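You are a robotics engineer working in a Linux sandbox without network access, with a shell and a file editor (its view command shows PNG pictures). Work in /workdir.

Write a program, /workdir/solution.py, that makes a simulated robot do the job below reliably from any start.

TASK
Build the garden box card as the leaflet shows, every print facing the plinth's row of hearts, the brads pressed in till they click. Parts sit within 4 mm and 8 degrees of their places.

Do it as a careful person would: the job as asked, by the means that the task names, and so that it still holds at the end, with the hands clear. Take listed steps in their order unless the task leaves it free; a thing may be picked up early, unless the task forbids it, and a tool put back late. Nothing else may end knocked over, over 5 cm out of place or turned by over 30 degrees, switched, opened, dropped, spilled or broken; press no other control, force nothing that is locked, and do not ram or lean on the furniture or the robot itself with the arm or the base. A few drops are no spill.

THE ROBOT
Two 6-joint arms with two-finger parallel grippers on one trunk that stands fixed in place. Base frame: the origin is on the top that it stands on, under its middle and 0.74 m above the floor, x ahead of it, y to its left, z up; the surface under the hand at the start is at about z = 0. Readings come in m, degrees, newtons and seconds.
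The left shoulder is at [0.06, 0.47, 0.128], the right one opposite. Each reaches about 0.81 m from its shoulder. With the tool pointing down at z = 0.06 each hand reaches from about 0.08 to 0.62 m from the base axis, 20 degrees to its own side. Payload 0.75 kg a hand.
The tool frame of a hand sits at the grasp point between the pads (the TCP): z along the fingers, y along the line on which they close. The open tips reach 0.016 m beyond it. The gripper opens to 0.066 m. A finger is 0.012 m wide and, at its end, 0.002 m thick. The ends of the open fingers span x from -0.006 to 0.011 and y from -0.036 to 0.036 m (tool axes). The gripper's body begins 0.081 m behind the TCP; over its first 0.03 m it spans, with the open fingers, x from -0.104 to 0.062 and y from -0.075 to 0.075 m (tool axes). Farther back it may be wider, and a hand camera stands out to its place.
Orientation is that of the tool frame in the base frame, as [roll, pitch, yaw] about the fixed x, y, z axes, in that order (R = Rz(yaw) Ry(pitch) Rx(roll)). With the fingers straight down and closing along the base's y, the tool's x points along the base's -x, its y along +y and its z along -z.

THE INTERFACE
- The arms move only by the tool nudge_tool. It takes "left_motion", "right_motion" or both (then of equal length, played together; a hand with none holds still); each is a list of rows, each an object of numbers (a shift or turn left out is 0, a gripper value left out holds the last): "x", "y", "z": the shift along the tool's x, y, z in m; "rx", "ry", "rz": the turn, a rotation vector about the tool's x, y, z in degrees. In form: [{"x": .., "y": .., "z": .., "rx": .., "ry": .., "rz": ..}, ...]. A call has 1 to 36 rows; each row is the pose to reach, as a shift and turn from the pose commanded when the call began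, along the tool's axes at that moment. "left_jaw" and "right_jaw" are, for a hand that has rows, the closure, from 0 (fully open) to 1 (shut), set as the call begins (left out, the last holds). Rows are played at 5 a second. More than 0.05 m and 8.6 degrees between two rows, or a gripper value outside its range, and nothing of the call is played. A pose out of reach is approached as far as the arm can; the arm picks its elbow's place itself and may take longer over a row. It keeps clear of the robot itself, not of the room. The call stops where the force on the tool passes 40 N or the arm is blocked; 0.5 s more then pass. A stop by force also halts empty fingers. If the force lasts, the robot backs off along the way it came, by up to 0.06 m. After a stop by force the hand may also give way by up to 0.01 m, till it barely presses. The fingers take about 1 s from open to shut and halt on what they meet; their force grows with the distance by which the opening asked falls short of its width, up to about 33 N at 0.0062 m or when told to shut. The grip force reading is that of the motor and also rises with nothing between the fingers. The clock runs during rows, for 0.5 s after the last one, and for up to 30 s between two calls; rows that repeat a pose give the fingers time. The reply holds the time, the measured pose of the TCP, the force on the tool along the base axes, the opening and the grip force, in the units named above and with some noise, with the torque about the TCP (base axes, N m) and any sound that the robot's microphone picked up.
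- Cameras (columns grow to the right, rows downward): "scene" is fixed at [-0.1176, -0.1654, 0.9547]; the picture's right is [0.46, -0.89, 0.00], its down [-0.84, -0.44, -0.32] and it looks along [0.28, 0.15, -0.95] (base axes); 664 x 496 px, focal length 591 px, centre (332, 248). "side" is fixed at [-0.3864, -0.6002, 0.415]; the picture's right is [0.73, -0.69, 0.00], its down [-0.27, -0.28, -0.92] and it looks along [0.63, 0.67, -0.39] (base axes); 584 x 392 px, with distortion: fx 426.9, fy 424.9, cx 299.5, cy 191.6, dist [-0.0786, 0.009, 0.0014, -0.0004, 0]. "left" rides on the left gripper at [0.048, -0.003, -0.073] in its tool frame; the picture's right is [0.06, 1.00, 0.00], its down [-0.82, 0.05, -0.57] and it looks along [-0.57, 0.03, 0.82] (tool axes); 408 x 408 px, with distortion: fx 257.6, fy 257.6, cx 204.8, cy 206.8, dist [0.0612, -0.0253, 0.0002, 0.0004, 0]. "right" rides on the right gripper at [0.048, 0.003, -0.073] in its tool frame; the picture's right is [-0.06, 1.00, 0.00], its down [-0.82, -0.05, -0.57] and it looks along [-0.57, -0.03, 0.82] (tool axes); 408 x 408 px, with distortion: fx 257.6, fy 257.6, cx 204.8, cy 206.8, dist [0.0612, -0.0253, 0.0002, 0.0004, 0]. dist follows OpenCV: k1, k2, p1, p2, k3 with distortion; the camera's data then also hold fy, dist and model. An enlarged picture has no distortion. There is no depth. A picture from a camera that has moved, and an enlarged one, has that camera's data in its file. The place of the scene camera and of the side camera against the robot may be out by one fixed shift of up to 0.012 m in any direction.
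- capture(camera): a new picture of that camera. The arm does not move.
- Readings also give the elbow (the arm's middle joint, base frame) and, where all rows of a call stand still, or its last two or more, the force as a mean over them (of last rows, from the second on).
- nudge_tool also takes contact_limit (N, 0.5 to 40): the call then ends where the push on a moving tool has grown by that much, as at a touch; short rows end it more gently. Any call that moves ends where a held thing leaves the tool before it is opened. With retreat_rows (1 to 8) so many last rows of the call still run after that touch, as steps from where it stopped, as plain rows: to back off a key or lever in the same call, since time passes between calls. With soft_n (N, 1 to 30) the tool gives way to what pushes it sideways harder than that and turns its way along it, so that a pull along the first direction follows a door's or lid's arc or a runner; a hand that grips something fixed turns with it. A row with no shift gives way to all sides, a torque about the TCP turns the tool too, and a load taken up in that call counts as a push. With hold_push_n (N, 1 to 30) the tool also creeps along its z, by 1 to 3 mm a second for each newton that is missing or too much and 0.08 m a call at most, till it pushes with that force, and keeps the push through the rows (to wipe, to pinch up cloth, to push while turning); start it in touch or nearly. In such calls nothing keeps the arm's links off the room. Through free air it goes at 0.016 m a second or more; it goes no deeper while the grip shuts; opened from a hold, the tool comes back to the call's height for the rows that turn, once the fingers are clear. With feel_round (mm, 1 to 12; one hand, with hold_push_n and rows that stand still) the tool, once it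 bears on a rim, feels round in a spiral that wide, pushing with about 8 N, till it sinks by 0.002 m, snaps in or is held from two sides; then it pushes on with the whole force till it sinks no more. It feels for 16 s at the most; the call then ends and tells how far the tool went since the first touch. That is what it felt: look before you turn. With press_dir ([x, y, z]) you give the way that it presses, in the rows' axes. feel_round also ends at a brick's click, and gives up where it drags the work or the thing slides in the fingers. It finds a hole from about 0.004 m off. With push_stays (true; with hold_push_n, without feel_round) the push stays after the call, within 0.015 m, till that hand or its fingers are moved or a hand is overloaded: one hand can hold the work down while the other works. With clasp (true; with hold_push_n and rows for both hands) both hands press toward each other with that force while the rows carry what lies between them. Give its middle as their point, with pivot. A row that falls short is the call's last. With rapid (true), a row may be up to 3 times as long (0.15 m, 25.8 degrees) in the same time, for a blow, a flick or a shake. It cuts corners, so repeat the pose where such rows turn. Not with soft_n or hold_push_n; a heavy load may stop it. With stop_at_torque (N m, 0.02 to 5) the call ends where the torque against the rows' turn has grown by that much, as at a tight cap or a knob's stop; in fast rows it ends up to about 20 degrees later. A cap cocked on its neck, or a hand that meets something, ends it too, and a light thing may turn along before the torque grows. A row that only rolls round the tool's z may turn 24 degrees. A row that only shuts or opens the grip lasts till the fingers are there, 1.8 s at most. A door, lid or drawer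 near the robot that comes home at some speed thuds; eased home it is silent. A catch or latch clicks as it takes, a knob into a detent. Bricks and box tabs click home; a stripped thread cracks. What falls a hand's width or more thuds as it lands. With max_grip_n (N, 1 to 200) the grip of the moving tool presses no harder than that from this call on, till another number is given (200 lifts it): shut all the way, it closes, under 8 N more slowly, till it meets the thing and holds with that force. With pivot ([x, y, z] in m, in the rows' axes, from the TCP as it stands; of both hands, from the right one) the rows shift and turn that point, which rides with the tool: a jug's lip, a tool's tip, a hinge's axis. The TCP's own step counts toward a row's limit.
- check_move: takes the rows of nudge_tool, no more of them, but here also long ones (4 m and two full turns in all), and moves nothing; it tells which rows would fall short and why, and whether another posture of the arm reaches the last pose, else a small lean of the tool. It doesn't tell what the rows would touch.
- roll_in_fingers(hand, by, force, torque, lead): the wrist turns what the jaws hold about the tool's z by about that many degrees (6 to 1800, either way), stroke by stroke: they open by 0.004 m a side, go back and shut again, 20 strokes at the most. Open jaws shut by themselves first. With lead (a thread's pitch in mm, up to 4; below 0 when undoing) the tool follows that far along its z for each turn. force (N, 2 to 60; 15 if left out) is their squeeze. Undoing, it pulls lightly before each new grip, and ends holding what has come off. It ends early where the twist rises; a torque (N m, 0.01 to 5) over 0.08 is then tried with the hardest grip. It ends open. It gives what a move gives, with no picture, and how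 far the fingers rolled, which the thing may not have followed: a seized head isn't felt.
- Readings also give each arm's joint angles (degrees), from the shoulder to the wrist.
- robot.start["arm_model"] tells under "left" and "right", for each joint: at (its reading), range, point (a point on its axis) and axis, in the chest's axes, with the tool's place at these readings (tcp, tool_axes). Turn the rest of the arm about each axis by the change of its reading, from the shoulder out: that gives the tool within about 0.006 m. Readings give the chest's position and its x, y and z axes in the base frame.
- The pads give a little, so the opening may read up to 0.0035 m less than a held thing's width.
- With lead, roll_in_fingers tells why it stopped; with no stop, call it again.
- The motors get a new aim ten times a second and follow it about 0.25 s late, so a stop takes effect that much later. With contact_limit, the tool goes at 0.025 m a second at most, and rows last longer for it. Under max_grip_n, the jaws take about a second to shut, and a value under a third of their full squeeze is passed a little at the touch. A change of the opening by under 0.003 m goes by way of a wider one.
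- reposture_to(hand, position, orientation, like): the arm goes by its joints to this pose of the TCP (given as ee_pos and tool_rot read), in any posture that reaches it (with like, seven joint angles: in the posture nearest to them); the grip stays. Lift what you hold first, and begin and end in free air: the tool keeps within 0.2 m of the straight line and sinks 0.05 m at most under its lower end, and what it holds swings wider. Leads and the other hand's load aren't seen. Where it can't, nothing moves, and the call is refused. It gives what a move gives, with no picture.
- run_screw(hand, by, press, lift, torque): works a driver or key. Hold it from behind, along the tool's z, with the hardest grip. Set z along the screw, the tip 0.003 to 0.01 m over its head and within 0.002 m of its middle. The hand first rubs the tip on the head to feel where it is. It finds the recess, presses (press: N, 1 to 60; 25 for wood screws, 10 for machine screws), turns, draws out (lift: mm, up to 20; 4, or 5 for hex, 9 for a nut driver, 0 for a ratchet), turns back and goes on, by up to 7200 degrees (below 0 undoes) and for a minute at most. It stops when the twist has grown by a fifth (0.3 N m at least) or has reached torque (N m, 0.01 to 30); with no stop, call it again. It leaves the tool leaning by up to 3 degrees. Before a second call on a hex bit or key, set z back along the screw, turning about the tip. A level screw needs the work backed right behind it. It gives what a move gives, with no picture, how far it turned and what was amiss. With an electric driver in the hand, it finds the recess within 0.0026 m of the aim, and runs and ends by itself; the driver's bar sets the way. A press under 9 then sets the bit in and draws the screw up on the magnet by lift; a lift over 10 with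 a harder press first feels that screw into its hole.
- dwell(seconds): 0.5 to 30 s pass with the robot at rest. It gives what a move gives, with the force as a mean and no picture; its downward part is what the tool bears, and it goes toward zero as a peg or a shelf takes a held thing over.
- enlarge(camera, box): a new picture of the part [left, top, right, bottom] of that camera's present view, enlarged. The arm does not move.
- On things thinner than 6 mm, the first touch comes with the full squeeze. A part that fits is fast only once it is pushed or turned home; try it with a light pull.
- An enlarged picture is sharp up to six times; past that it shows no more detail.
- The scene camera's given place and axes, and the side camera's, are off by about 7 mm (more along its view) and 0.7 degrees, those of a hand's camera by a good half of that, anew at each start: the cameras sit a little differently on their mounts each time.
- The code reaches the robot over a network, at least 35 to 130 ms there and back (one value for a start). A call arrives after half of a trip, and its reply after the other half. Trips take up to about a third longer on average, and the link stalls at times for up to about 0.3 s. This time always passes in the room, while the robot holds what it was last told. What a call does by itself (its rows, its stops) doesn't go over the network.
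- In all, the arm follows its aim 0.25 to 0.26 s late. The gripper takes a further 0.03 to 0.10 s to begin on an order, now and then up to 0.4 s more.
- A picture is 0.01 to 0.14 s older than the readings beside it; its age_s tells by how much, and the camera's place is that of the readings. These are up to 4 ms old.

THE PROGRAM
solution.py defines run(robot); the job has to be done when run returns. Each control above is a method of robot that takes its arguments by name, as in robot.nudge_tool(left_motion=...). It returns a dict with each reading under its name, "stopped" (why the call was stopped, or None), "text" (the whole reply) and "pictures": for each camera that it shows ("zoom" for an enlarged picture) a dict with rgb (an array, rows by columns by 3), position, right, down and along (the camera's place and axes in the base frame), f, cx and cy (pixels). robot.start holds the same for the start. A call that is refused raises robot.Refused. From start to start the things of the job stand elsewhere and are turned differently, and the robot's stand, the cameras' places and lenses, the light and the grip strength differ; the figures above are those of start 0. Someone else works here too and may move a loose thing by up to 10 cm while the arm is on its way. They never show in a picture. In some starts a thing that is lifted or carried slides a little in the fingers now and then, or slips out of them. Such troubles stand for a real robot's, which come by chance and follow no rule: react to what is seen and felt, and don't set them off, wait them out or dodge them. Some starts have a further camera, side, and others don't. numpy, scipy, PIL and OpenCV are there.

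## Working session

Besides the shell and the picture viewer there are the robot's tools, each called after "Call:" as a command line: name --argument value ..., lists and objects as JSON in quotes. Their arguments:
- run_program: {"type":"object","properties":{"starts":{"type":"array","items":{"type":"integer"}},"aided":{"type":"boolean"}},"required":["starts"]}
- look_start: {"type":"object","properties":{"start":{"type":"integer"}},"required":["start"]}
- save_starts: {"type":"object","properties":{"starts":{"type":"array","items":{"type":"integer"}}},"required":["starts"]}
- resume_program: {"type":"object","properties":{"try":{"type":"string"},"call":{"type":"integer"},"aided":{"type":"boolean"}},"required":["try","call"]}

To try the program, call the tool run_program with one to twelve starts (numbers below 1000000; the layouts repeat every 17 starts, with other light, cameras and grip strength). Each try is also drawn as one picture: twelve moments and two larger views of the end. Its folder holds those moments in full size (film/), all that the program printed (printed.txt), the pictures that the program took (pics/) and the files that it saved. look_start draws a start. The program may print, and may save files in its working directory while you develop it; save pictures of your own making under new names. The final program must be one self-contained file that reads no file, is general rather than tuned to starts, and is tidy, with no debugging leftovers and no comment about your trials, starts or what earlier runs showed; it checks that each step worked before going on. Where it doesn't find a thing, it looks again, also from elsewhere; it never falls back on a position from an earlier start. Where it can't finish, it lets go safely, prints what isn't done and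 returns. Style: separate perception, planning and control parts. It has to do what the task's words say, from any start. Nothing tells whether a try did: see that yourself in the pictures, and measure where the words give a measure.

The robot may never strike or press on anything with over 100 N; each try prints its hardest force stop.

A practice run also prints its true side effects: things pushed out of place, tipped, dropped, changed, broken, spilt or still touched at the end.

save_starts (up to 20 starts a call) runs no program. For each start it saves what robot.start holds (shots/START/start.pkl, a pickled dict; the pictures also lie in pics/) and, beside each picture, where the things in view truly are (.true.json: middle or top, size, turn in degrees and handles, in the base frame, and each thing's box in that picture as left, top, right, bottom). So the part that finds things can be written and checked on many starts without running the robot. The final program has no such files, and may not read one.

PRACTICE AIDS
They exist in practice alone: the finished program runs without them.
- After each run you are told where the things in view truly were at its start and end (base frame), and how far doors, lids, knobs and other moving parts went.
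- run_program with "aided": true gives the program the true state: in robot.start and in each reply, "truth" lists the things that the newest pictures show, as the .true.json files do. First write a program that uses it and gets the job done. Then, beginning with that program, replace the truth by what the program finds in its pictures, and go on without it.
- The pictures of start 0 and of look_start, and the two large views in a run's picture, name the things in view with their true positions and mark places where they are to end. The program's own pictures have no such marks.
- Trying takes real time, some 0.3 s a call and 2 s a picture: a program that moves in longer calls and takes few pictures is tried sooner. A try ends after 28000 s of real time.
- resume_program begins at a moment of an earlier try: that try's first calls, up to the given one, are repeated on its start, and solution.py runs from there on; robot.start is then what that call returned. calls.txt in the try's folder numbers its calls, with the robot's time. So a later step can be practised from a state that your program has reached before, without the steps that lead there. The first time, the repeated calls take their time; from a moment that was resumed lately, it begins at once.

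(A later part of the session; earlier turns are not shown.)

```bash
cd /workdir && wc -l src/* && cat src/h_job.py
```

```text
   102 src/a_geometry.py
   283 src/b_models.py
   315 src/c_perception.py
    82 src/d2_brads.py
   209 src/d_world.py
    62 src/e_kin.py
    95 src/f2_grips.py
   150 src/f3_brads.py
   231 src/f_plan.py
   180 src/g_control.py
   540 src/h_job.py
  2249 total
# ======================================================================================
# The job
# ======================================================================================


class Lost(Trouble):
    """A thing is not where it was believed to be."""

    def __init__(self, thing):
        super().__init__("the " + thing.name + " is not where it was")
        self.thing = thing


def corners_of(*things):
    return np.vstack([apply(thing.pose(), thing.shape.corners()) for thing in things])


class Lookout:
    """Takes the pictures that keep the world up to date, and looks for what is missing."""

    BENCH = [(0.1, -0.08), (0.28, -0.27), (0.08, 0.1), (0.02, -0.26), (0.26, 0.05), (0.22, 0.28), (0.02, 0.26)]

    def __init__(self, robot, world, arms):
        self.robot, self.world, self.arms = robot, world, arms

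    def park(self):
        for arm in self.arms.values():
            arm.park()

    def free_arms(self, place):
        arms = [arm for arm in self.arms.values() if not self.world.load(arm.hand.tool)]
        return sorted(arms, key=lambda arm: -arm.hand.sign * (place[1] - 0.03))

    def wide_pictures(self, points, margin):
        """Pictures of a region: from the fixed cameras, then from the hands, from ever new sides."""
        place = points.mean(0)
        self.park()
        for camera in self.world.fixed_cameras.values():
            yield photograph(self.robot, self.world, camera, points, margin)
        for arm, azimuth in itertools.product(self.free_arms(place), (180, 130, 80)):
            for _ in arm.visit(place, azimuth * DEG * arm.hand.sign, 68 * DEG, 0.28, count=1):
                yield arm.photograph()
            arm.park()

    def bench_pictures(self):
        """Pictures that together show the whole bench."""
        self.park()
        for camera in self.world.fixed_cameras.values():
            yield photograph(self.robot, self.world, camera)
        for azimuth, place in itertools.product((100, 170), np.pad(self.BENCH, ((0, 0), (0, 1)))):
            arm = self.free_arms(place)[0]
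            arm.other.park()
            for _ in arm.visit(place, azimuth * DEG * arm.hand.sign, 72 * DEG, 0.27, count=1):
                yield arm.photograph()

    def find(self, thing, span, sigma):
        """Looks for a board that may have been moved, and turned by up to `span` degrees."""
        self.world.belief.loosen(thing, sigma)
        for picture in self.wide_pictures(corners_of(thing), 2 * sigma[0]):
            if self.world.search(picture, thing, np.arange(-span, span + 1, 8) * DEG):
                return
        raise Trouble("the " + thing.name + " cannot be found")

    def see(self, arm, thing, held=None, points=None):
        """Measures a thing with its load, and a part held near it, with one picture of a hand's camera.

        Tells whether the held part was seen.
        """
        world = self.world
        if points is None:
            points = corners_of(*world.with_load(thing), *[held] * bool(held))
        picture = arm.photograph(points, 8 * MM)
        if not world.track(picture, thing):
            raise Lost(thing)
        seen = held and world.track(picture, held, (0,) if world.holder(held) is arm.hand else (0, 3, 12))
        if thing is world.plinth:
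            world.track_sway(picture)
        return seen

    def see_from(self, arm, thing, azimuth, elevation, distance):
        for _ in arm.visit(corners_of(*self.world.with_load(thing)).mean(0), azimuth, elevation, distance, count=2):
            try:
                return self.see(arm, thing)
            except Lost:
                continue
        raise Lost(thing)

    def inspect(self, brad, spot):
        """Looks closely at a spot from two sides; if a brad lies there, measures how it rests."""
        world, scores = self.world, []
        for arm in self.free_arms(spot):
            arm.other.park()
            toward = arm.hand.kinematics.points[1] - spot
            for turned in np.radians([-45, 45, -135, 135]):
                for _ in arm.visit(spot, np.arctan2(toward[1], toward[0]) + turned, 52 * DEG, 0.16, count=1):
                    sighting = sight_brad(world, arm.photograph(spot[None], 32 * MM), spot)
                    scores += [sighting.scores] if sighting else []
                    if sighting and len(scores) > 1 and world.adopt_brad(brad, sighting, np.mean(scores, axis=0)):
                        return True
        return False

    def find_brad(self, brad):
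        world, tried = self.world, []
        pictures = self.bench_pictures()
        while True:
            while world.spots:
                spot = world.spots.pop(0)
                if all(norm(spot - other) > 15 * MM for other in tried):
                    tried.append(spot)
                    if self.inspect(brad, spot):
                        return
            picture = next(pictures, None)
            if picture is None:
                raise Trouble("a brad cannot be found")
            world.note_spots(brad_spots(world, picture))

    def see_fingertips(self, arm):
        hand = arm.hand
        hand.fingertips.shape = fingertips_shape(hand.gap)
        picture = arm.photograph(apply(hand.pose(), hand.fingertips.shape.rows[:, :3]), 8 * MM)
        return self.world.confirm(picture, [hand.fingertips], hidden=False)

    def calibrate(self, arm):
        """Learns where the camera sits from the fingertips, and the joints' errors from the plinth."""
        world, sign, known = self.world, arm.hand.sign, 0
        for azimuth, elevation in ((110, 52), (180, 72), (40, 72)):
            for _ in arm.visit(world.plinth.pose()[:3, 3], azimuth * DEG * sign, elevation * DEG, 0.21, count=1):
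                known += known < 2 and bool(self.see_fingertips(arm))
                self.see(arm, world.plinth)
        for _ in arm.visit(np.array([0.12, 0.03 + 0.04 * sign, 0]), 130 * DEG * sign, 75 * DEG, 0.25, count=1):
            world.note_spots(brad_spots(world, arm.photograph()))
        arm.park()

    def survey(self):
        world = self.world
        self.find(world.plinth, 180, spread((20, 20, 0), 0))
        for thing in (*world.racks.values(), world.easel):
            self.find(thing, 8, spread((15, 15, 0), 0))
        world.note_spots(brad_spots(world, next(self.bench_pictures())))


class Watch:
    """The free hand's view of a part that the other hand brings to the plinth."""

    def __init__(self, lookout, arm, part, goals, *view):
        self.lookout, self.arm, self.part, self.post = lookout, arm.other, part, None
        self.posts = self.arm.visit(*view, [arm.plan.solve(pose) for pose in goals])
        self.move_on()
        self.look()

    def move_on(self):
        if not next(self.posts, False):
            raise Trouble("the " + self.part.name + " cannot be seen from any side")
        self.post = self.arm.hand.angles

    def resume(self):
        """Returns to the post after making way for the other arm."""
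        try:
            if abs(self.post - self.arm.hand.angles).max() > 4 * DEG:
                self.arm.travel(self.post)
        except Unreachable:
            self.move_on()

    def look(self):
        self.resume()
        self.lookout.see(self.arm, self.lookout.world.plinth)

    def measure(self, thing, points=None):
        """Measures the held part against a thing, from another post if it does not show from this one."""
        self.resume()
        while not self.lookout.see(self.arm, thing, self.part, points):
            self.move_on()


class Builder:
    """The steps of the leaflet."""

    def __init__(self, robot):
        self.world = World(robot.start)
        left, right = (Arm(robot, self.world, side) for side in ("left", "right"))
        left.other, right.other = right, left
        self.arms = {"left": left, "right": right}
        self.lookout = Lookout(robot, self.world, self.arms)
        self.plans = {}

    # ---- what all steps share

    def insist(self, step, *arguments):
        """Repeats a step after looking for what it has lost."""
        for _ in range(4):
            try:
                return step(*arguments)
            except Interrupted as stop:
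                self.back_off(stop.arm)
            except Lost as lost:
                self.look_for(lost.thing)
        return step(*arguments)

    def look_for(self, thing):
        while thing.parent:
            thing = thing.parent
        if thing in self.world.brads:
            self.world.lose_brad(thing)
        else:
            self.lookout.find(thing, 24, World.MOVED * 1.4)

    def back_off(self, arm):
        for part in self.world.load(arm.hand.tool):
            if arm.hand.gap < 0.5 * MM:
                if part not in self.world.brads:
                    raise Trouble("the " + part.name + " has slipped out of the fingers")
                self.world.lose_brad(part)
        arm.withdraw(20 * MM)

    def close_on(self, arm, goal, opening, width, tolerance):
        """Lowers the open fingers round a thing and shuts them; if they miss it, opens and withdraws."""
        try:
            arm.move([goal], 4 * MM)
            arm.settle(goal, tolerance, axes=goal[:3, :3], tries=4)
            if abs(arm.set_gap(0) - width + 0.6 * MM) < 1 * MM + 0.06 * width:
                return True
        except Interrupted:
            pass
        arm.set_gap(opening)
        arm.withdraw(20 * MM)
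        return False

    def grasp(self, arm, part, grip, opening, width):
        """Comes down on a part, with a close look at it on the way, and lifts it."""
        world, bearer = self.world, part.parent or part
        arm.approach(part.pose() @ grip, opening, 0.03)
        self.lookout.see(arm, bearer)
        arm.move([raised(part.pose() @ grip, 19 * MM)])
        if bearer is part:
            self.lookout.see(arm, part)
        goal = part.pose() @ grip
        arm.settle(raised(goal, 17 * MM), (2, 1, 2), axes=goal[:3, :3])
        if not self.close_on(arm, goal, opening, width, (1.2, 0.6, 1.2)):
            world.belief.loosen(bearer, World.SLID)
            raise Lost(bearer)
        world.pinched(part, arm.hand, grip)
        world.belief.loosen(bearer, World.SLID * (bearer is not part))

    def offset(self, part, home, point=(0, 0, 0)):
        """How far a point of a part is from its place, as a twist in the axes of the part's home on the plinth."""
        return pose_twist(inv(self.world.plinth.pose() @ home @ shift(*point)) @ part.pose() @ shift(*point))

    # ---- the plinth

    def plinth_grip(self, arm, poses):
        """The tool's pose in the plinth's frame for pinching the wood between two long slots."""
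        options = []
        for yaw in (0, np.pi):
            grip = shift(0, -11 * MM, -2.6 * MM) @ at_tips(tool_axes(yaw))
            try:
                path = arm.plan.line([pose @ grip for pose in poses], 0.02, arm.plan.solve(poses[0] @ grip))
            except Unreachable:
                continue
            options.append((max(map(arm.plan.strain, path)) + 0.3 * abs(path[-1][5]), grip))
        if not options:
            raise Unreachable("the plinth cannot be turned")
        return min(options, key=lambda option: option[0])[1]

    def face_plinth(self):
        """Slides the plinth to the work place, with its hearts toward the robot."""
        world, arm = self.world, self.arms["left"]
        plinth = world.plinth
        for _ in range(4):
            error = pose_twist(inv(WORK_PLACE) @ plinth.pose())
            if norm(error[:2]) < 8 * MM and abs(error[5]) < 4 * DEG:
                return
            self.make_room()
            arm.other.park()
            poses = plinth_slide(world)[0]
            grip = self.plinth_grip(arm, [plinth.pose()] + poses)
            arm.approach(plinth.pose() @ grip, 42 * MM, 0.06)
            self.lookout.see(arm, plinth)
            arm.move([raised(plinth.pose() @ grip, 9 * MM)], 8 * MM)
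            self.lookout.see(arm, plinth)
            arm.settle(raised(plinth.pose() @ grip, 5 * MM), (1.5, 0.45, 1), axes=plinth.pose()[:3, :3])
            arm.move([plinth.pose() @ grip], 1.5 * MM, touching=True)
            if abs(arm.set_gap(0) - 39 * MM) < 4 * MM:
                grip = inv(plinth.pose()) @ arm.hand.pose()
                arm.move([at_height(pose, plinth.pose()[2, 3]) @ grip for pose in poses], 5 * MM, touching=True, hold=2)
                reached = arm.hand.pose() @ inv(grip)
                plinth.value = flat(*reached[:2, 3], plinth.pose()[2, 3], heading(reached))
            self.lever_out(arm)
            self.lookout.see_from(arm, plinth, 110 * DEG, 55 * DEG, 0.21)
        raise Trouble("the plinth does not come to the work place")

    def lever_out(self, arm):
        """Frees the fingertips, which wedge in the slots: each comes out while the other holds the plinth down."""
        world, start, gap = self.world, arm.hand.pose(), arm.hand.gap
        for sign in (1, -1, 1):
            def rocked(first, second, opening):
                return start @ shift(0, sign * gap / 2, TIP - first * MM) @ turn(x=sign * (second - first) * MM / opening) \
                    @ shift(0, -sign * opening / 2, -TIP)

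            wide = gap + 12 * MM
            arm.move([rocked(0, 0, gap)], 3 * MM, gap=gap + 3.5 * MM, touching=True, hold=3)
            arm.move([rocked(0, 6, gap)], 2 * MM, touching=True)
            arm.move([rocked(0, 6, wide)], 2 * MM, gap=wide, touching=True, hold=2)
            arm.move([rocked(0, 1, wide), rocked(9, 1, wide), rocked(14, 14, wide)], 2 * MM, touching=True)
            world.belief.loosen(world.plinth, World.SLID * 4)
            if world.track(arm.photograph(), world.plinth):
                return arm.withdraw(5 * MM)
        raise Trouble("the plinth does not come off the fingers")

    def make_room(self):
        """Sets aside the brads that lie where the plinth is to go."""
        world, brad = self.world, self.world.brads[0]
        for _ in range(8):
            distances = [norm(spot[:2] - WORK_PLACE[:2, 3]) for spot in world.spots]
            if min(distances, default=1) > WORK_RADIUS:
                return
            if self.lookout.inspect(brad, world.spots.pop(np.argmin(distances))):
                self.take_brad(brad, [])

    # ---- the cards

    def take_card(self, arm, card):
        self.lookout.see_from(arm, card.parent, 170 * DEG * arm.hand.sign, 58 * DEG, 0.25)
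        self.plans[card] = CardPlan(arm.plan, card)
        self.grasp(arm, card, self.plans[card].grip, CardPlan.OPEN, 2 * MM)
        arm.withdraw(18 * MM)

    def seat_card(self, arm, card):
        world, plinth, plan = self.world, self.world.plinth, self.plans[card]

        def goal(height, across=0.0):
            return plinth.pose() @ over_seat(plan.seat, height, plan.lean, across) @ inv(card.value)

        def tab_offset():
            return self.offset(card, plan.seat, (0, -TAB_DEPTH, 0))

        outward = 0.02 * (np.sign(plan.seat[:2, 3] @ plan.seat[:2, 2]) if card.name in WALLS else 1)
        entry = arm.plan.clear_above(goal(TAB_DEPTH, outward), arm.hand.gap, 0.02)
        watch = Watch(self.lookout, arm, card, [goal(0), entry], apply(plinth.pose(), plan.seat[:3, 3] / 2 + 0.02 * UP),
                      heading(plinth.pose()) - (90 - 48 * arm.hand.sign) * DEG, 38 * DEG, 0.3)
        arm.approach(goal(TAB_DEPTH, outward), None, 0.02)
        for across in np.array([0, 0, 0.8, -0.8, 1.6, -1.6]) * MM:
            arm.move([goal(TAB_DEPTH + 8 * MM)], 8 * MM)
            watch.measure(plinth)
            self.lookout.see(arm, plinth, card)
            half = (card.shape.tab / 2 - 2) * MM
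            tab = apply(card.value, [(-half, -TAB_DEPTH, 0), (half, -TAB_DEPTH, 0)])
            arm.move([goal(TAB_DEPTH + 3 * MM, across)], 3 * MM, hold=0)
            arm.settle(goal(TAB_DEPTH + 2 * MM, across), (0.8, 1.0, 0.45), tab, (plinth.pose() @ plan.seat)[:3, :3])
            arm.move([goal(max(plan.early - 1 * MM, 6 * MM), across)], 1.5 * MM, touching=True)
            if plan.early < 6 * MM and tab_offset()[1] < 10 * MM:
                arm.move([goal(plan.early or -1 * MM)], 2 * MM, touching=True)
            world.touched(plinth, card)
            watch.measure(plinth)
            along, height, aside = tab_offset()[:3]
            if height < plan.early + 3 * MM and max(abs(along), abs(aside)) < 3 * MM:
                break
            arm.move([raised(arm.hand.pose(), TAB_DEPTH + 4 * MM - height)], 3 * MM, touching=True, hold=0)
        else:
            raise Trouble("the " + card.name + " does not go into its slot")
        arm.set_gap(CardPlan.RELEASED)
        world.attach(card, plinth, PLINTH_SEATS[card.name] @ shift(y=max(height, 0) / 2),
                     World.STANDING + spread((0, 2.5, 0), (0, 0, 1)))
        arm.withdraw(18 * MM)
        watch.look()

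    def is_home(self, part, home, mm=2.0, degrees=4.0):
        offset = abs(self.offset(part, home))
        return not self.world.holder(part) and offset[:3].max() < mm * MM and offset[3:].max() < degrees * DEG

    def build_card(self, card):
        arm = self.arms["left" if card.name in RACK_SEATS["left"] else "right"]
        for _ in range(3):
            if not self.world.holder(card):
                self.take_card(arm, card)
            self.seat_card(arm, card)
            if self.is_home(card, PLINTH_SEATS[card.name]):
                return
        raise Trouble("the " + card.name + " does not sit right")

    # ---- the roof

    def roof_heights(self):
        """How high the roof's two ends are above their places."""
        return apply(inv(self.world.plinth.pose() @ ROOF_ON_WALLS) @ self.world.roof.pose(), ROOF_SLOTS)[:, 2]

    def watch_roof(self, arm, grip):
        home = self.world.plinth.pose() @ ROOF_ON_WALLS
        return Watch(self.lookout, arm, self.world.roof, [home @ grip, raised(home @ grip, 0.04)], home[:3, 3] - 0.02 * UP,
                     heading(home) - (90 - 25 * arm.hand.sign) * DEG, 35 * DEG, 0.24)

    def thread_roof(self, arm, watch):
        """Lowers one end of the roof over its wall's tab, and then the other; the wall that leans more comes first."""
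        world, roof = self.world, self.world.roof
        for aside in np.array([0, 0, 0, 0, 0.7, -0.7, 0, 1.4, -1.4, 0]) * MM:
            threaded = self.roof_heights() < 6 * MM
            if threaded.all():
                return
            end = np.argmax(abs(wall_tabs(world) - ROOF_SLOTS)[:, 0] - threaded)
            before, after = ((13, 3), (1.5, 1.5)) if threaded.any() else ((13, 23), (3, 13))

            def goal(heights):
                return over_walls(world, end, *np.multiply(heights, MM), aside) @ inv(roof.value)

            arm.move([raised(goal(before), 1 * MM)], 3 * MM, touching=True)
            watch.measure(world.plinth, corners_of(roof))
            arm.settle(goal(before), (0.4, 1.0, 2.0), apply(roof.value, ROOF_SLOTS[end:end + 1]), roof.pose()[:3, :3])
            arm.move([goal(after)], 1.5 * MM, touching=True)
            world.touched(roof)
            watch.measure(world.plinth, corners_of(roof))
        raise Trouble("the roof does not go over the walls' tabs")

    def rest_roof(self, arm, watch):
        """Sets the walls upright by the roof, and lets go of it."""
        world, roof = self.world, self.world.roof
        home = world.plinth.pose() @ ROOF_ON_WALLS
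        arm.settle(raised(home, 1.5 * MM) @ inv(roof.value), (0.5, 1.0, 1.2), apply(roof.value, ROOF_SLOTS), home[:3, :3])
        arm.move([raised(home, -0.5 * MM) @ inv(roof.value)], 1 * MM, touching=True)
        arm.set_gap(62 * MM)
        world.attach(roof, world.plinth, ROOF_ON_WALLS, spread((2, 1, 1), (0.5, 0.5, 0.5)))
        arm.withdraw(12 * MM)
        watch.look()

    def build_roof(self):
        world, arm, roof = self.world, self.arms["right"], self.world.roof
        for _ in range(4):
            if self.is_home(roof, ROOF_ON_WALLS, 2.5):
                return
            if not world.holder(roof):
                on_walls = roof.parent is world.plinth
                if on_walls:
                    arm.other.park()
                self.lookout.see_from(arm, roof.parent, -170 * DEG, 58 * DEG, 0.25)
                swing, grip = roof_grip(arm.plan)
                world.attach(roof, roof.parent, roof.value @ turn(z=swing), world.play(roof))
                self.grasp(arm, roof, grip, MAX_GAP, 52 * MM)
                if not on_walls:
                    arm.withdraw(12 * MM)
            watch = self.watch_roof(arm, inv(roof.value))
            if norm(self.offset(roof, ROOF_ON_WALLS)[:3]) > 0.015:
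                arm.approach(over_walls(world, 0, 13 * MM, 13 * MM) @ inv(roof.value), None, 0.012)
                self.lookout.see(arm, world.plinth, roof)
            watch.measure(world.plinth)
            self.thread_roof(arm, watch)
            self.rest_roof(arm, watch)
        raise Trouble("the roof does not sit right")

    # ---- the brads

    def take_brad(self, brad, holes):
        """Lifts a brad, and sets it down again unless it can go into a hole from this grip."""
        world = self.world
        plan = self.plans[brad] = BradPlan([arm.plan for arm in self.arms.values()], brad, holes)
        arm = self.arms[plan.side]
        arm.other.park()
        brad.attach(None, plan.source, world.play(brad) + spread(0.3, 1))
        self.grasp(arm, brad, plan.grip, BradPlan.OPEN, 18 * MM)
        arm.withdraw(12 * MM)
        if plan.seat is None:
            goal = plan.rest @ inv(brad.value)
            arm.approach(goal, None, 0.015)
            arm.settle(raised(goal, 3 * MM), (2, 2, 1))
            arm.move([goal], 1 * MM, touching=True)
            arm.set_gap(BradPlan.OPEN, rows=6)
            world.attach(brad, None, plan.rest, spread(1, 1))
            world.lose_brad(brad)
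            arm.withdraw(20 * MM)

    def seat_brad(self, arm, brad):
        world, roof, seat_pose = self.world, self.world.roof, self.plans[brad].seat

        def goal(height):
            return raised(roof.pose() @ seat_pose, height) @ inv(brad.value)

        hole, clicks = apply(roof.pose(), seat_pose[:3, 3]), world.clicks
        watch = Watch(self.lookout, arm, brad, [goal(0), goal(0.04)], hole, -130 * DEG * arm.hand.sign, 24 * DEG, 0.2)
        around = hole + block((-0.025, 0.025), (-0.025, 0.025), (0, 0.02))
        arm.approach(goal(PIN), None, 0.015)
        self.lookout.see(arm, roof, brad)
        for _ in range(6):
            arm.move([goal(PIN + 5 * MM)], 3 * MM, touching=True)
            watch.measure(roof, around)
            arm.settle(goal(PIN + 3 * MM), (0.5, 0.5, 1.5), apply(brad.value, [-PIN * UP]))
            arm.move([goal(2 * MM)], 1.5 * MM, touching=True)
            world.touched(roof, brad)
            watch.measure(roof, around)
            if apply(inv(roof.pose()) @ brad.pose(), -PIN * UP)[2] < -2.5 * MM:
                break
        else:
            raise Trouble("a brad does not go into its hole")
        for depth in (0, 1.5, 3, 5, 8, 12, 18):
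            if world.clicks == clicks:
                arm.move([goal(-depth * MM)], 1.5 * MM, touching=True, hold=2)
        if world.clicks == clicks:
            raise Trouble("a brad does not click")
        world.attach(brad, roof, seat_pose, spread((0.4, 0.4, 0.5), (2, 2, 0)))
        watch.look()
        axes = world.plinth.pose()[:3, :3]
        upright = shift(*-axes[:, 0] * self.offset(roof, ROOF_ON_WALLS)[0]) @ arm.hand.pose()
        arm.settle(upright, (0.9, 2, 2), axes=axes, tries=4)
        arm.set_gap(BradPlan.RELEASED)
        arm.withdraw(14 * MM)
        watch.look()

    def build_brad(self, brad):
        world = self.world
        holes = [x for x in BRAD_HOLES if all(abs(other.value[0, 3] - x) > 0.01 for other in world.load(world.roof))]
        for _ in range(5):
            if brad.parent is world.roof:
                return self.build_roof()
            if not world.holder(brad):
                self.lookout.find_brad(brad)
                self.take_brad(brad, holes)
            if world.holder(brad):
                self.seat_brad(self.arms[self.plans[brad].side], brad)
        raise Trouble("a brad cannot be brought into its hole")

    def steps(self):
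        world = self.world
        yield "finding the things", self.lookout.survey
        for arm in self.arms.values():
            yield "calibrating the " + arm.side + " arm", lambda arm=arm: self.insist(self.lookout.calibrate, arm)
        yield "turning the plinth", lambda: self.insist(self.face_plinth)
        for name in PLINTH_SEATS:
            yield name, lambda name=name: self.insist(self.build_card, world.cards[name])
        yield "roof", lambda: self.insist(self.build_roof)
        for brad in world.brads:
            yield brad.name, lambda brad=brad: self.insist(self.build_brad, brad)
        yield "clearing the hands", self.lookout.park


def run(robot):
    builder = Builder(robot)
    steps = list(builder.steps())
    for index, (name, step) in enumerate(steps):
        try:
            step()
        except (Trouble, robot.Refused) as trouble:
            print("Stopped:", trouble)
            print("Not done:", ", ".join(name for name, _ in steps[index:]))
            return
```

```bash
cd /workdir && cat src/g_control.py && cat dev.py && cat mk.sh && cat build.py
```

```text
# ======================================================================================
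# Control
# ======================================================================================


class Slack:
    """By how much each joint trails its command: a sag, plus friction against its last motion."""

    def __init__(self):
        self.state = np.radians([(0, 0.2), (-0.65, 0.55), (-0.5, 0.45), (0, 0.15), (0, 0.2), (0, 0.2)])
        self.scale = np.radians([0.06, 0.25, 0.25, 0.08, 0.08, 0.08])
        self.covariance = np.eye(2) * np.square(self.scale)[:, None, None]

    def lead(self, directions):
        return self.state[:, 0] + directions * self.state[:, 1]

    def learn(self, directions, trailing, travel):
        drift = np.square(self.scale * min(1.0, 0.15 + travel))
        self.covariance += drift[:, None, None] * np.diag([1, 0.15])
        for k in np.flatnonzero(abs(directions) == 1):
            row = np.array([1, directions[k]])
            gain = self.covariance[k] @ row / (row @ self.covariance[k] @ row + (0.06 * DEG) ** 2)
            self.state[k] += gain * np.clip(trailing[k] - row @ self.state[k], -0.6 * DEG, 0.6 * DEG)
            self.covariance[k] -= np.outer(gain, row @ self.covariance[k])
        self.state[:, 1] = np.clip(self.state[:, 1], 0.05 * DEG, 1.0 * DEG)


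class Interrupted(Trouble):
    """The robot stopped a motion by itself."""

    def __init__(self, arm, reason):
        super().__init__("the " + arm.side + " arm stopped: " + reason)
        self.arm = arm


class Arm:
    """Moves one arm and takes pictures with its camera."""

    def __init__(self, robot, world, side):
        self.robot, self.world, self.side = robot, world, side
        self.hand = world.hands[side]
        self.plan = Planner(world, self.hand)
        self.slack = Slack()
        self.other = None        # the other arm
        self.aim = None          # the posture that was last commanded

    def receive(self, reply):
        for hand in self.world.hands.values():
            hand.read(reply)
        return self.world.listen(reply)

    def take_over(self):
        """Commands the present posture outright, so that later rows start from a known pose."""
        self.aim = self.hand.angles + self.slack.lead(0)
        pose = self.hand.kinematics.forward(self.aim)[0]
        self.receive(self.robot.reposture_to(
            hand=self.side, position=pose[:3, 3].tolist(), like=np.insert(np.degrees(self.aim), 2, 0).tolist(),
            orientation=Rotation.from_matrix(pose[:3, :3]).as_euler("xyz", degrees=True).tolist()))

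    def send(self, aims, gap=None, **options):
        """Plays commanded postures as rows, with more rows in between where two are too far apart."""
        def pose(angles):
            return self.hand.kinematics.forward(angles)[0]

        if self.aim is None:
            self.take_over()
        rows = []
        for a, b in zip([self.aim] + aims, aims):
            move = pose_twist(inv(pose(a)) @ pose(b))
            rows += list(np.linspace(a, b, int(max(norm(move[:3]) / 0.044, norm(move[3:]) / (7.8 * DEG))) + 2)[1:])
        if gap is not None:
            options[self.side + "_jaw"] = float(np.clip(1 - gap / MAX_GAP, 0, 1))
        while rows:
            origin = inv(pose(self.aim))
            moves = [pose_twist(origin @ pose(angles)) / np.repeat((1, DEG), 3) for angles in rows[:36]]
            motion = [dict(zip(("x", "y", "z", "rx", "ry", "rz"), move.tolist())) for move in moves]
            reply = self.receive(self.robot.nudge_tool(**{self.side + "_motion": motion}, **options))
            if reply["stopped"]:
                self.aim = None
                raise Interrupted(self, reply["stopped"])
            self.aim, rows = rows[len(motion) - 1], rows[36:]

    def follow(self, path, gap=None, hold=1, touching=False, **options):
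        """Goes through postures, leading each joint by its slack; learns the slack in free air."""
        start = self.hand.angles
        directions = np.clip(np.diff([start] + path, axis=0) / (0.03 * DEG), -1, 1)
        aims = [angles + self.slack.lead(direction) for angles, direction in zip(path, directions)]
        self.send(aims + aims[-1:] * hold, gap, **options)
        if not touching:
            self.slack.learn(directions[-1], aims[-1] - self.hand.angles, norm(path[-1] - start))

    def move(self, poses, step=0.01, **options):
        self.follow(self.plan.line(poses, step), **options)

    def travel(self, angles, gap=None):
        """Goes to a posture by a free route; the fingers open on the way only if they have room."""
        widest = max(self.hand.gap, gap or 0)
        if gap is None or Obstacles(self.world, self.hand, widest).clearance(self.hand.angles) > 8 * MM:
            self.follow(self.plan.route(angles, widest), gap)
        else:
            self.follow(self.plan.route(angles, self.hand.gap))
            self.set_gap(gap)

    def park(self):
        """Takes the hand out of the way, high up on its own side."""
        sign = self.hand.sign
        angles = self.plan.solve(shift(0.24, 0.27 * sign, 0.27) @ tool_axes(100 * DEG * sign, 10 * DEG))
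        if abs(angles - self.hand.angles).max() > 4 * DEG:
            self.travel(angles)

    def approach(self, pose, gap, height):
        """Travels to the given height above a pose, coming down the last part on a straight line."""
        angles = self.plan.solve(self.plan.clear_above(pose, gap or self.hand.gap, height))
        try:
            self.travel(angles, gap)
        except Unreachable:
            self.other.park()
            self.travel(angles, gap)
        self.move([raised(pose, height)])

    def withdraw(self, height, step=4 * MM):
        """Rises slowly out of touch, and on until the hand can travel freely."""
        self.move([raised(self.hand.pose(), height)], step, touching=True, hold=0)
        self.move([self.plan.clear_above(self.hand.pose(), self.hand.gap, 0.01)], 8 * MM, hold=0)

    def visit(self, target, azimuth, elevation, distance, other_postures=(), count=3):
        """Goes to one viewing posture after another, and pauses at each."""
        for angles in itertools.islice(self.plan.views(target, azimuth, elevation, distance, other_postures), count):
            try:
                if abs(angles - self.hand.angles).max() > 2 * DEG or self.hand.gap < MAX_GAP - 2 * MM:
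                    self.travel(angles, MAX_GAP)
            except Unreachable:
                continue
            yield True

    def misfit(self, goal, points, axes):
        """How far points of the tool are from where the goal puts them, along the given axes."""
        return (apply(self.hand.pose(), points) - apply(goal, points)) @ axes

    def settle(self, goal, tolerance, points=((0, 0, TIP),), axes=np.eye(3), tries=8):
        """Corrects until the points are within the tolerance (mm), or the tries are used up."""
        for count in range(tries):
            if (abs(self.misfit(goal, points, axes)) < np.multiply(tolerance, MM * (1 + 0.08 * count))).all():
                return
            self.move([goal], 0.01, hold=0)

    def set_gap(self, gap, rows=4, **options):
        """Opens or shuts the fingers with the joints relaxed, and returns the opening reached."""
        for _ in range(3):
            before = self.hand.gap
            self.send([self.hand.angles + self.slack.lead(0)] * rows, gap, **options)
            if abs(self.hand.gap - gap) < 1 * MM or abs(self.hand.gap - before) < 0.3 * MM:
                break
        return self.hand.gap

    def photograph(self, points=None, margin=12 * MM):
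        """A picture of the hand's camera, enlarged on the given points."""
        return photograph(self.robot, self.world, self.hand.camera, points, margin)


def photograph(robot, world, camera, points=None, margin=12 * MM):
    lens = robot.start["pictures"][camera.name]
    size = np.array(lens["rgb"].shape[1::-1], float)
    low, high = np.zeros(2), size
    if points is not None:
        local = apply(inv(camera.pose()), points)
        depth = np.maximum(local[:, 2:], 0.02)
        pixels = local[:, :2] / depth * lens["f"] + (lens["cx"], lens["cy"])
        border = margin * lens["f"] / depth
        low, high = np.clip((pixels - border).min(0), 0, size), np.clip((pixels + border).max(0), 0, size)
    extent = size * np.clip(((high - low) / size).max(), 1 / 5, 1)
    corner = np.clip((low + high - extent) / 2, 0, size - extent)
    box = np.clip(np.r_[corner, corner + extent], 0, np.r_[size, size])
    data = world.listen(robot.enlarge(camera=camera.name, box=box.tolist()))["pictures"]["zoom"]
    if camera.name in world.hands:
        hand = world.hands[camera.name]
        hand.note(camera_pose(data) @ inv(hand.mount), hand.angles)
    return Picture(data, camera)


import pickle, time, traceback, os, copy
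def fname(f): return getattr(f, 'name', None) or 'joints ' + str(f.rows.start)
def dump_state(B):
    W = B.world
    return dict(frames=[(fname(f), fname(f.parent) if getattr(f, 'parent', None) else None, f.value.copy()) for f in W.belief.frames],
                cov=W.belief.covariance.copy(), hands={s: (h.joints.reading.copy(), h.gap) for s, h in W.hands.items()},
                arms={s: (a.aim, a.slack.state.copy(), a.slack.covariance.copy()) for s, a in B.arms.items()},
                plans={c.name: {k: v for k, v in p.__dict__.items() if k not in ('world', 'obstacles', 'seats')} for c, p in B.plans.items()},
                brads=[b.shape is not None for b in W.brads], spots=list(W.spots))
def load_state(B, S):
    W = B.world; by = {fname(f): f for f in W.belief.frames}; n = len(W.belief.covariance); idx = []; src = []
    for k, (name, parent, value) in enumerate(S['frames']):
        if name not in by: continue
        f = by[name]; f.value = value.copy(); idx += list(range(f.rows.start, f.rows.stop)); src += list(range(6 * k, 6 * k + 6))
        if hasattr(f, 'parent'): f.parent = by[parent] if parent else None
    W.belief.covariance[np.ix_(idx, idx)] = S['cov'][np.ix_(src, src)]
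    for s, h in W.hands.items(): h.joints.reading, h.gap = S['hands'][s]
    for s, a in B.arms.items(): a.aim, a.slack.state, a.slack.covariance = S['arms'][s]
    for name, d in S['plans'].items():
        p = CardPlan.__new__(CardPlan); p.__dict__.update(d); B.plans[by[name]] = p
    for b, has in zip(W.brads, S.get('brads') or []): b.shape = brad_shape() if has else None
    W.spots = list(S.get('spots', []))
    W.update_slots()
def overlay(M, pic, things, hands, scale=1.5, gamma=.75):
    e = Edges(pic, things, *M.surroundings(pic, hands)); im = cv2.resize(((pic.rgb[..., ::-1] / 255.) ** gamma * 255).astype(np.uint8), None, fx=scale, fy=scale, interpolation=cv2.INTER_CUBIC)
    if len(e.pixels) == 0: return im
    pl, st = pic.edges_across(e.pixels, e.normals, e.dark, 7); hit = ((abs(pl) < 1.3) & (st > .4)).any(1)
    for p, h in zip(e.pixels, hit): cv2.circle(im, tuple(np.round(((p + .5) * scale - .5) * 8).astype(int).tolist()), 6, (0, 255, 0) if h else (0, 0, 255), -1, cv2.LINE_AA, 3)
    return im
def tw(t): return '[' + ' '.join('%.1f' % v for v in np.asarray(t) / np.repeat((MM, DEG), 3)) + ']'
def mm(t): return '[' + ' '.join('%.1f' % (v / MM) for v in np.ravel(t)) + ']'
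class Dev: B = None; calls = 0; t = 0.; last = None; truth = {}; out = None; n = 0; quiet = False; step = ''
def say(*a):
    if Dev.out is None: Dev.out = open('log.txt', 'w')
    print('%4d' % Dev.calls, *a, file=Dev.out, flush=True)
class Proxy:
    def __init__(s, r, start=None): s.r = r; s.start = start or r.start; s.Refused = r.Refused
    def __getattr__(s, k):
        def call(**kw):
            rep = getattr(s.r, k)(**kw); Dev.calls += 1; Dev.t = rep.get('time_s', Dev.t)
            if 'left_force' in rep: Dev.last = rep
            if rep.get('truth'): Dev.truth = rep['truth']
            if rep.get('stopped'): say('STOPPED', rep['stopped'])
            for l in rep['text'].split('\n'):
                if any(w in l for w in ('sound', 'heard', 'click', 'thud')): say('SOUND', l[:200])
            if Dev.calls < 12: say(k, rep['text'][:600].replace('\n', ' | ')) if k == 'enlarge' and Dev.n == 0 else None
            return rep
        return call
_confirm = World.confirm; _match = Matcher.match; _search = World.search
def match(s, *a):
    Dev.res = _match(s, *a); return Dev.res
Matcher.match = match
def confirm(s, picture, things, needed=0.6, least=20, hidden=True):
    S = dump_state(Dev.B); f = things[0]; c0 = picture.camera.pose(); p0 = f.pose(); v0 = f.value.copy(); t = time.time()
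    r = _confirm(s, picture, things, needed, least, hidden); Dev.n += 1
    rel = pose_twist(inv(inv(c0) @ p0) @ inv(picture.camera.pose()) @ f.pose())
    say('  see', Dev.n, picture.camera.name, '->', f.name, 'OK' if r else 'FAIL', ' '.join('%s%d:%.2f' % (t_.name[:3], n, sh) for t_, (n, sh) in zip(things, Dev.res) if n), 'rel', tw(rel), 'own', tw(pose_twist(inv(v0) @ f.value)), '%.1fs' % (time.time() - t))
    if not Dev.quiet:
        cv2.imwrite('o%03d.jpg' % Dev.n, overlay(s.matcher, picture, things, s.hands.values() if hidden else []), [cv2.IMWRITE_JPEG_QUALITY, 88])
        pickle.dump(dict(S=S, rgb=cv2.imencode('.png', picture.rgb)[1], f=picture.focal, c=picture.centre + .5, cam=picture.camera.name, things=[t_.name for t_ in things]), open('s%03d.pkl' % Dev.n, 'wb'))
    return r
World.confirm = confirm
_settle = Arm.settle
def settle(s, goal, tolerance, points=((0, 0, TIP),), axes=np.eye(3), tries=8):
    c = Dev.calls; e0 = s.misfit(goal, points, axes); _settle(s, goal, tolerance, points, axes, tries)
    say('  settle', s.side, Dev.calls - c, mm(e0), '->', mm(s.misfit(goal, points, axes)))
Arm.settle = settle
_move = Arm.move
def move(s, poses, step=0.01, **o):
    _move(s, poses, step, **o)
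    if o.get('touching'): say('  touch', s.side, 'err', mm(s.misfit(poses[-1], ((0, 0, TIP),), np.eye(3))), 'F', Dev.last[s.side + '_force'], 'gap', Dev.last[s.side + '_finger_gap'])
Arm.move = move
_gap = Arm.set_gap
def set_gap(s, gap, *a, **o):
    g = _gap(s, gap, *a, **o); say('  gap', s.side, mm(gap), mm(g), Dev.last[s.side + '_gripper_force']); return g
Arm.set_gap = set_gap
_se = Builder.offset
def offset(s, part, *a):
    e = _se(s, part, *a); say('  offset', part.name, tw(e)); return e
Builder.offset = offset
_rh = Builder.roof_heights
def roof_heights(s):
    h = _rh(s); W = s.world
    say('  roof', mm(apply(inv(W.plinth.pose() @ ROOF_ON_WALLS) @ W.roof.pose(), ROOF_SLOTS) - ROOF_SLOTS), 'tabs', mm([apply(W.cards[n].value, (0, .114, 0))[:2] for n in WALLS] - ROOF_SLOTS[:, :2])); return h
Builder.roof_heights = roof_heights
_bp = BradPlan.__init__
def bp(P, *a):
    t = time.time(); _bp(P, *a)
    say('  bradplan', P.side, 'angle', P.angle, 'at', mm(P.source[:3, 3]), 'axis', P.source[:3, 2].round(2), 'hole %d spin %d' % (P.seat[0, 3] / MM, heading(P.seat) / DEG) if P.seat is not None else 'REST ' + mm(P.rest[:3, 3]) + str(P.rest[:3, 2].round(2)), '%.1fs' % (time.time() - t))
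BradPlan.__init__ = bp
_sb = sight_brad
def sight_brad(world, picture, spot):
    S = _sb(world, picture, spot); best = {}
    if S:
        for k in np.argsort(-S.scores): best.setdefault(round(S.ATTITUDES[k][0] / DEG), (round(S.ATTITUDES[k][1] / DEG), round(float(S.scores[k]), 3)))
    say('  sight', picture.camera.name, mm(spot), best); cv2.imwrite('b%03d.png' % Dev.calls, picture.rgb[..., ::-1]); return S
_ns = World.note_spots
def note_spots(s, spots):
    _ns(s, spots); say('  spots', *map(mm, spots), 'all', len(s.spots))
World.note_spots = note_spots
_lf = Builder.look_for
def look_for(s, thing):
    say('LOST', thing.name); _lf(s, thing)
Builder.look_for = look_for
_cp = CardPlan.__init__
def cp(s, planner, card, *a):
    _cp(s, planner, card, *a); U = turn(x=90 * DEG) @ s.grip @ shift(3 * MM, 0, TIP)
    say('  plan', card.name, planner.hand.side, mm(U[:3, 3]), 'tilt', np.degrees(np.arcsin(U[0, 2])).round(), 'early', s.early)
CardPlan.__init__ = cp
def status(B):
    W = B.world; P = W.plinth.pose()
    say('  state plinth', mm(P[:3, 3]), np.degrees(heading(P)).round(1), *['%s %s %s' % (k, np.degrees(h.joints.value).round(1), tw(pose_twist(h.tool.value))) for k, h in W.hands.items()])
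    for t in Dev.truth:
        if t['name'] == 'slotted plinth': say('  truth plinth', t['centre'], t['yaw'])
def run(robot):
    start = None
    if RESUME:
        start = pickle.load(open(RESUME[0] + '/start.pkl', 'rb')); S = pickle.load(open(RESUME[0] + '/' + RESUME[1], 'rb')); Dev.calls = S['calls']
    R = Proxy(robot, start); pickle.dump({k: v for k, v in R.start.items()}, open('start.pkl', 'wb'))
    Dev.B = B = Builder(R); steps = list(STEPS(B) if STEPS else B.steps()); first = 0
    if RESUME: load_state(B, S); first = [n for n, _ in steps].index(S['next'] if len(RESUME) < 3 else RESUME[2])
    t0 = time.time(); done = []
    for index, (name, step) in list(enumerate(steps))[first:]:
        S = dump_state(B); S.update(calls=Dev.calls, next=name); pickle.dump(S, open('ck_%s.pkl' % name.replace(' ', '_'), 'wb'))
        say('==', name, 'sim', round(Dev.t), 'real', round(time.time() - t0)); Dev.step = name
        try: step(); status(B)
        except Exception as e:
            say(traceback.format_exc()); print('FAILED', name, repr(e)); break
    S = dump_state(B); S.update(calls=Dev.calls, next=''); pickle.dump(S, open('ck_end.pkl', 'wb'))
    print('end', Dev.calls, round(Dev.t), round(time.time() - t0))
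RESUME = None; STEPS = None
_follow = Arm.follow
def follow(s, path, gap=None, hold=1, touching=False, **o):
    q0 = s.hand.angles.copy(); st = s.slack.state.copy(); a0 = s.aim; _follow(s, path, gap, hold, touching, **o)
    with open('joints.pkl', 'ab') as f: pickle.dump(dict(call=Dev.calls, side=s.side, q0=q0, path=np.array(path), a0=a0, aim=s.aim, q=s.hand.angles.copy(), state=st, hold=hold, touching=touching, gap=gap), f)
Arm.follow = follow
#!/bin/bash
# mk.sh [python snippet appended to the dev build]
printf '%s\n' "$1" > /tmp/extra.py
python3 build.py solution.py dev.py /tmp/extra.py && python3 -m py_compile solution.py
import sys,re,glob
out=sys.argv[1];files=sorted(glob.glob('src/*.py'),key=lambda f:f.replace('_','0_',1) if f[5]=='_' else f)+sys.argv[2:]
s='\n\n\n'.join(t for t in (open(f).read().strip('\n') for f in files) if t)+'\n'
open(out,'w').write(s)
```

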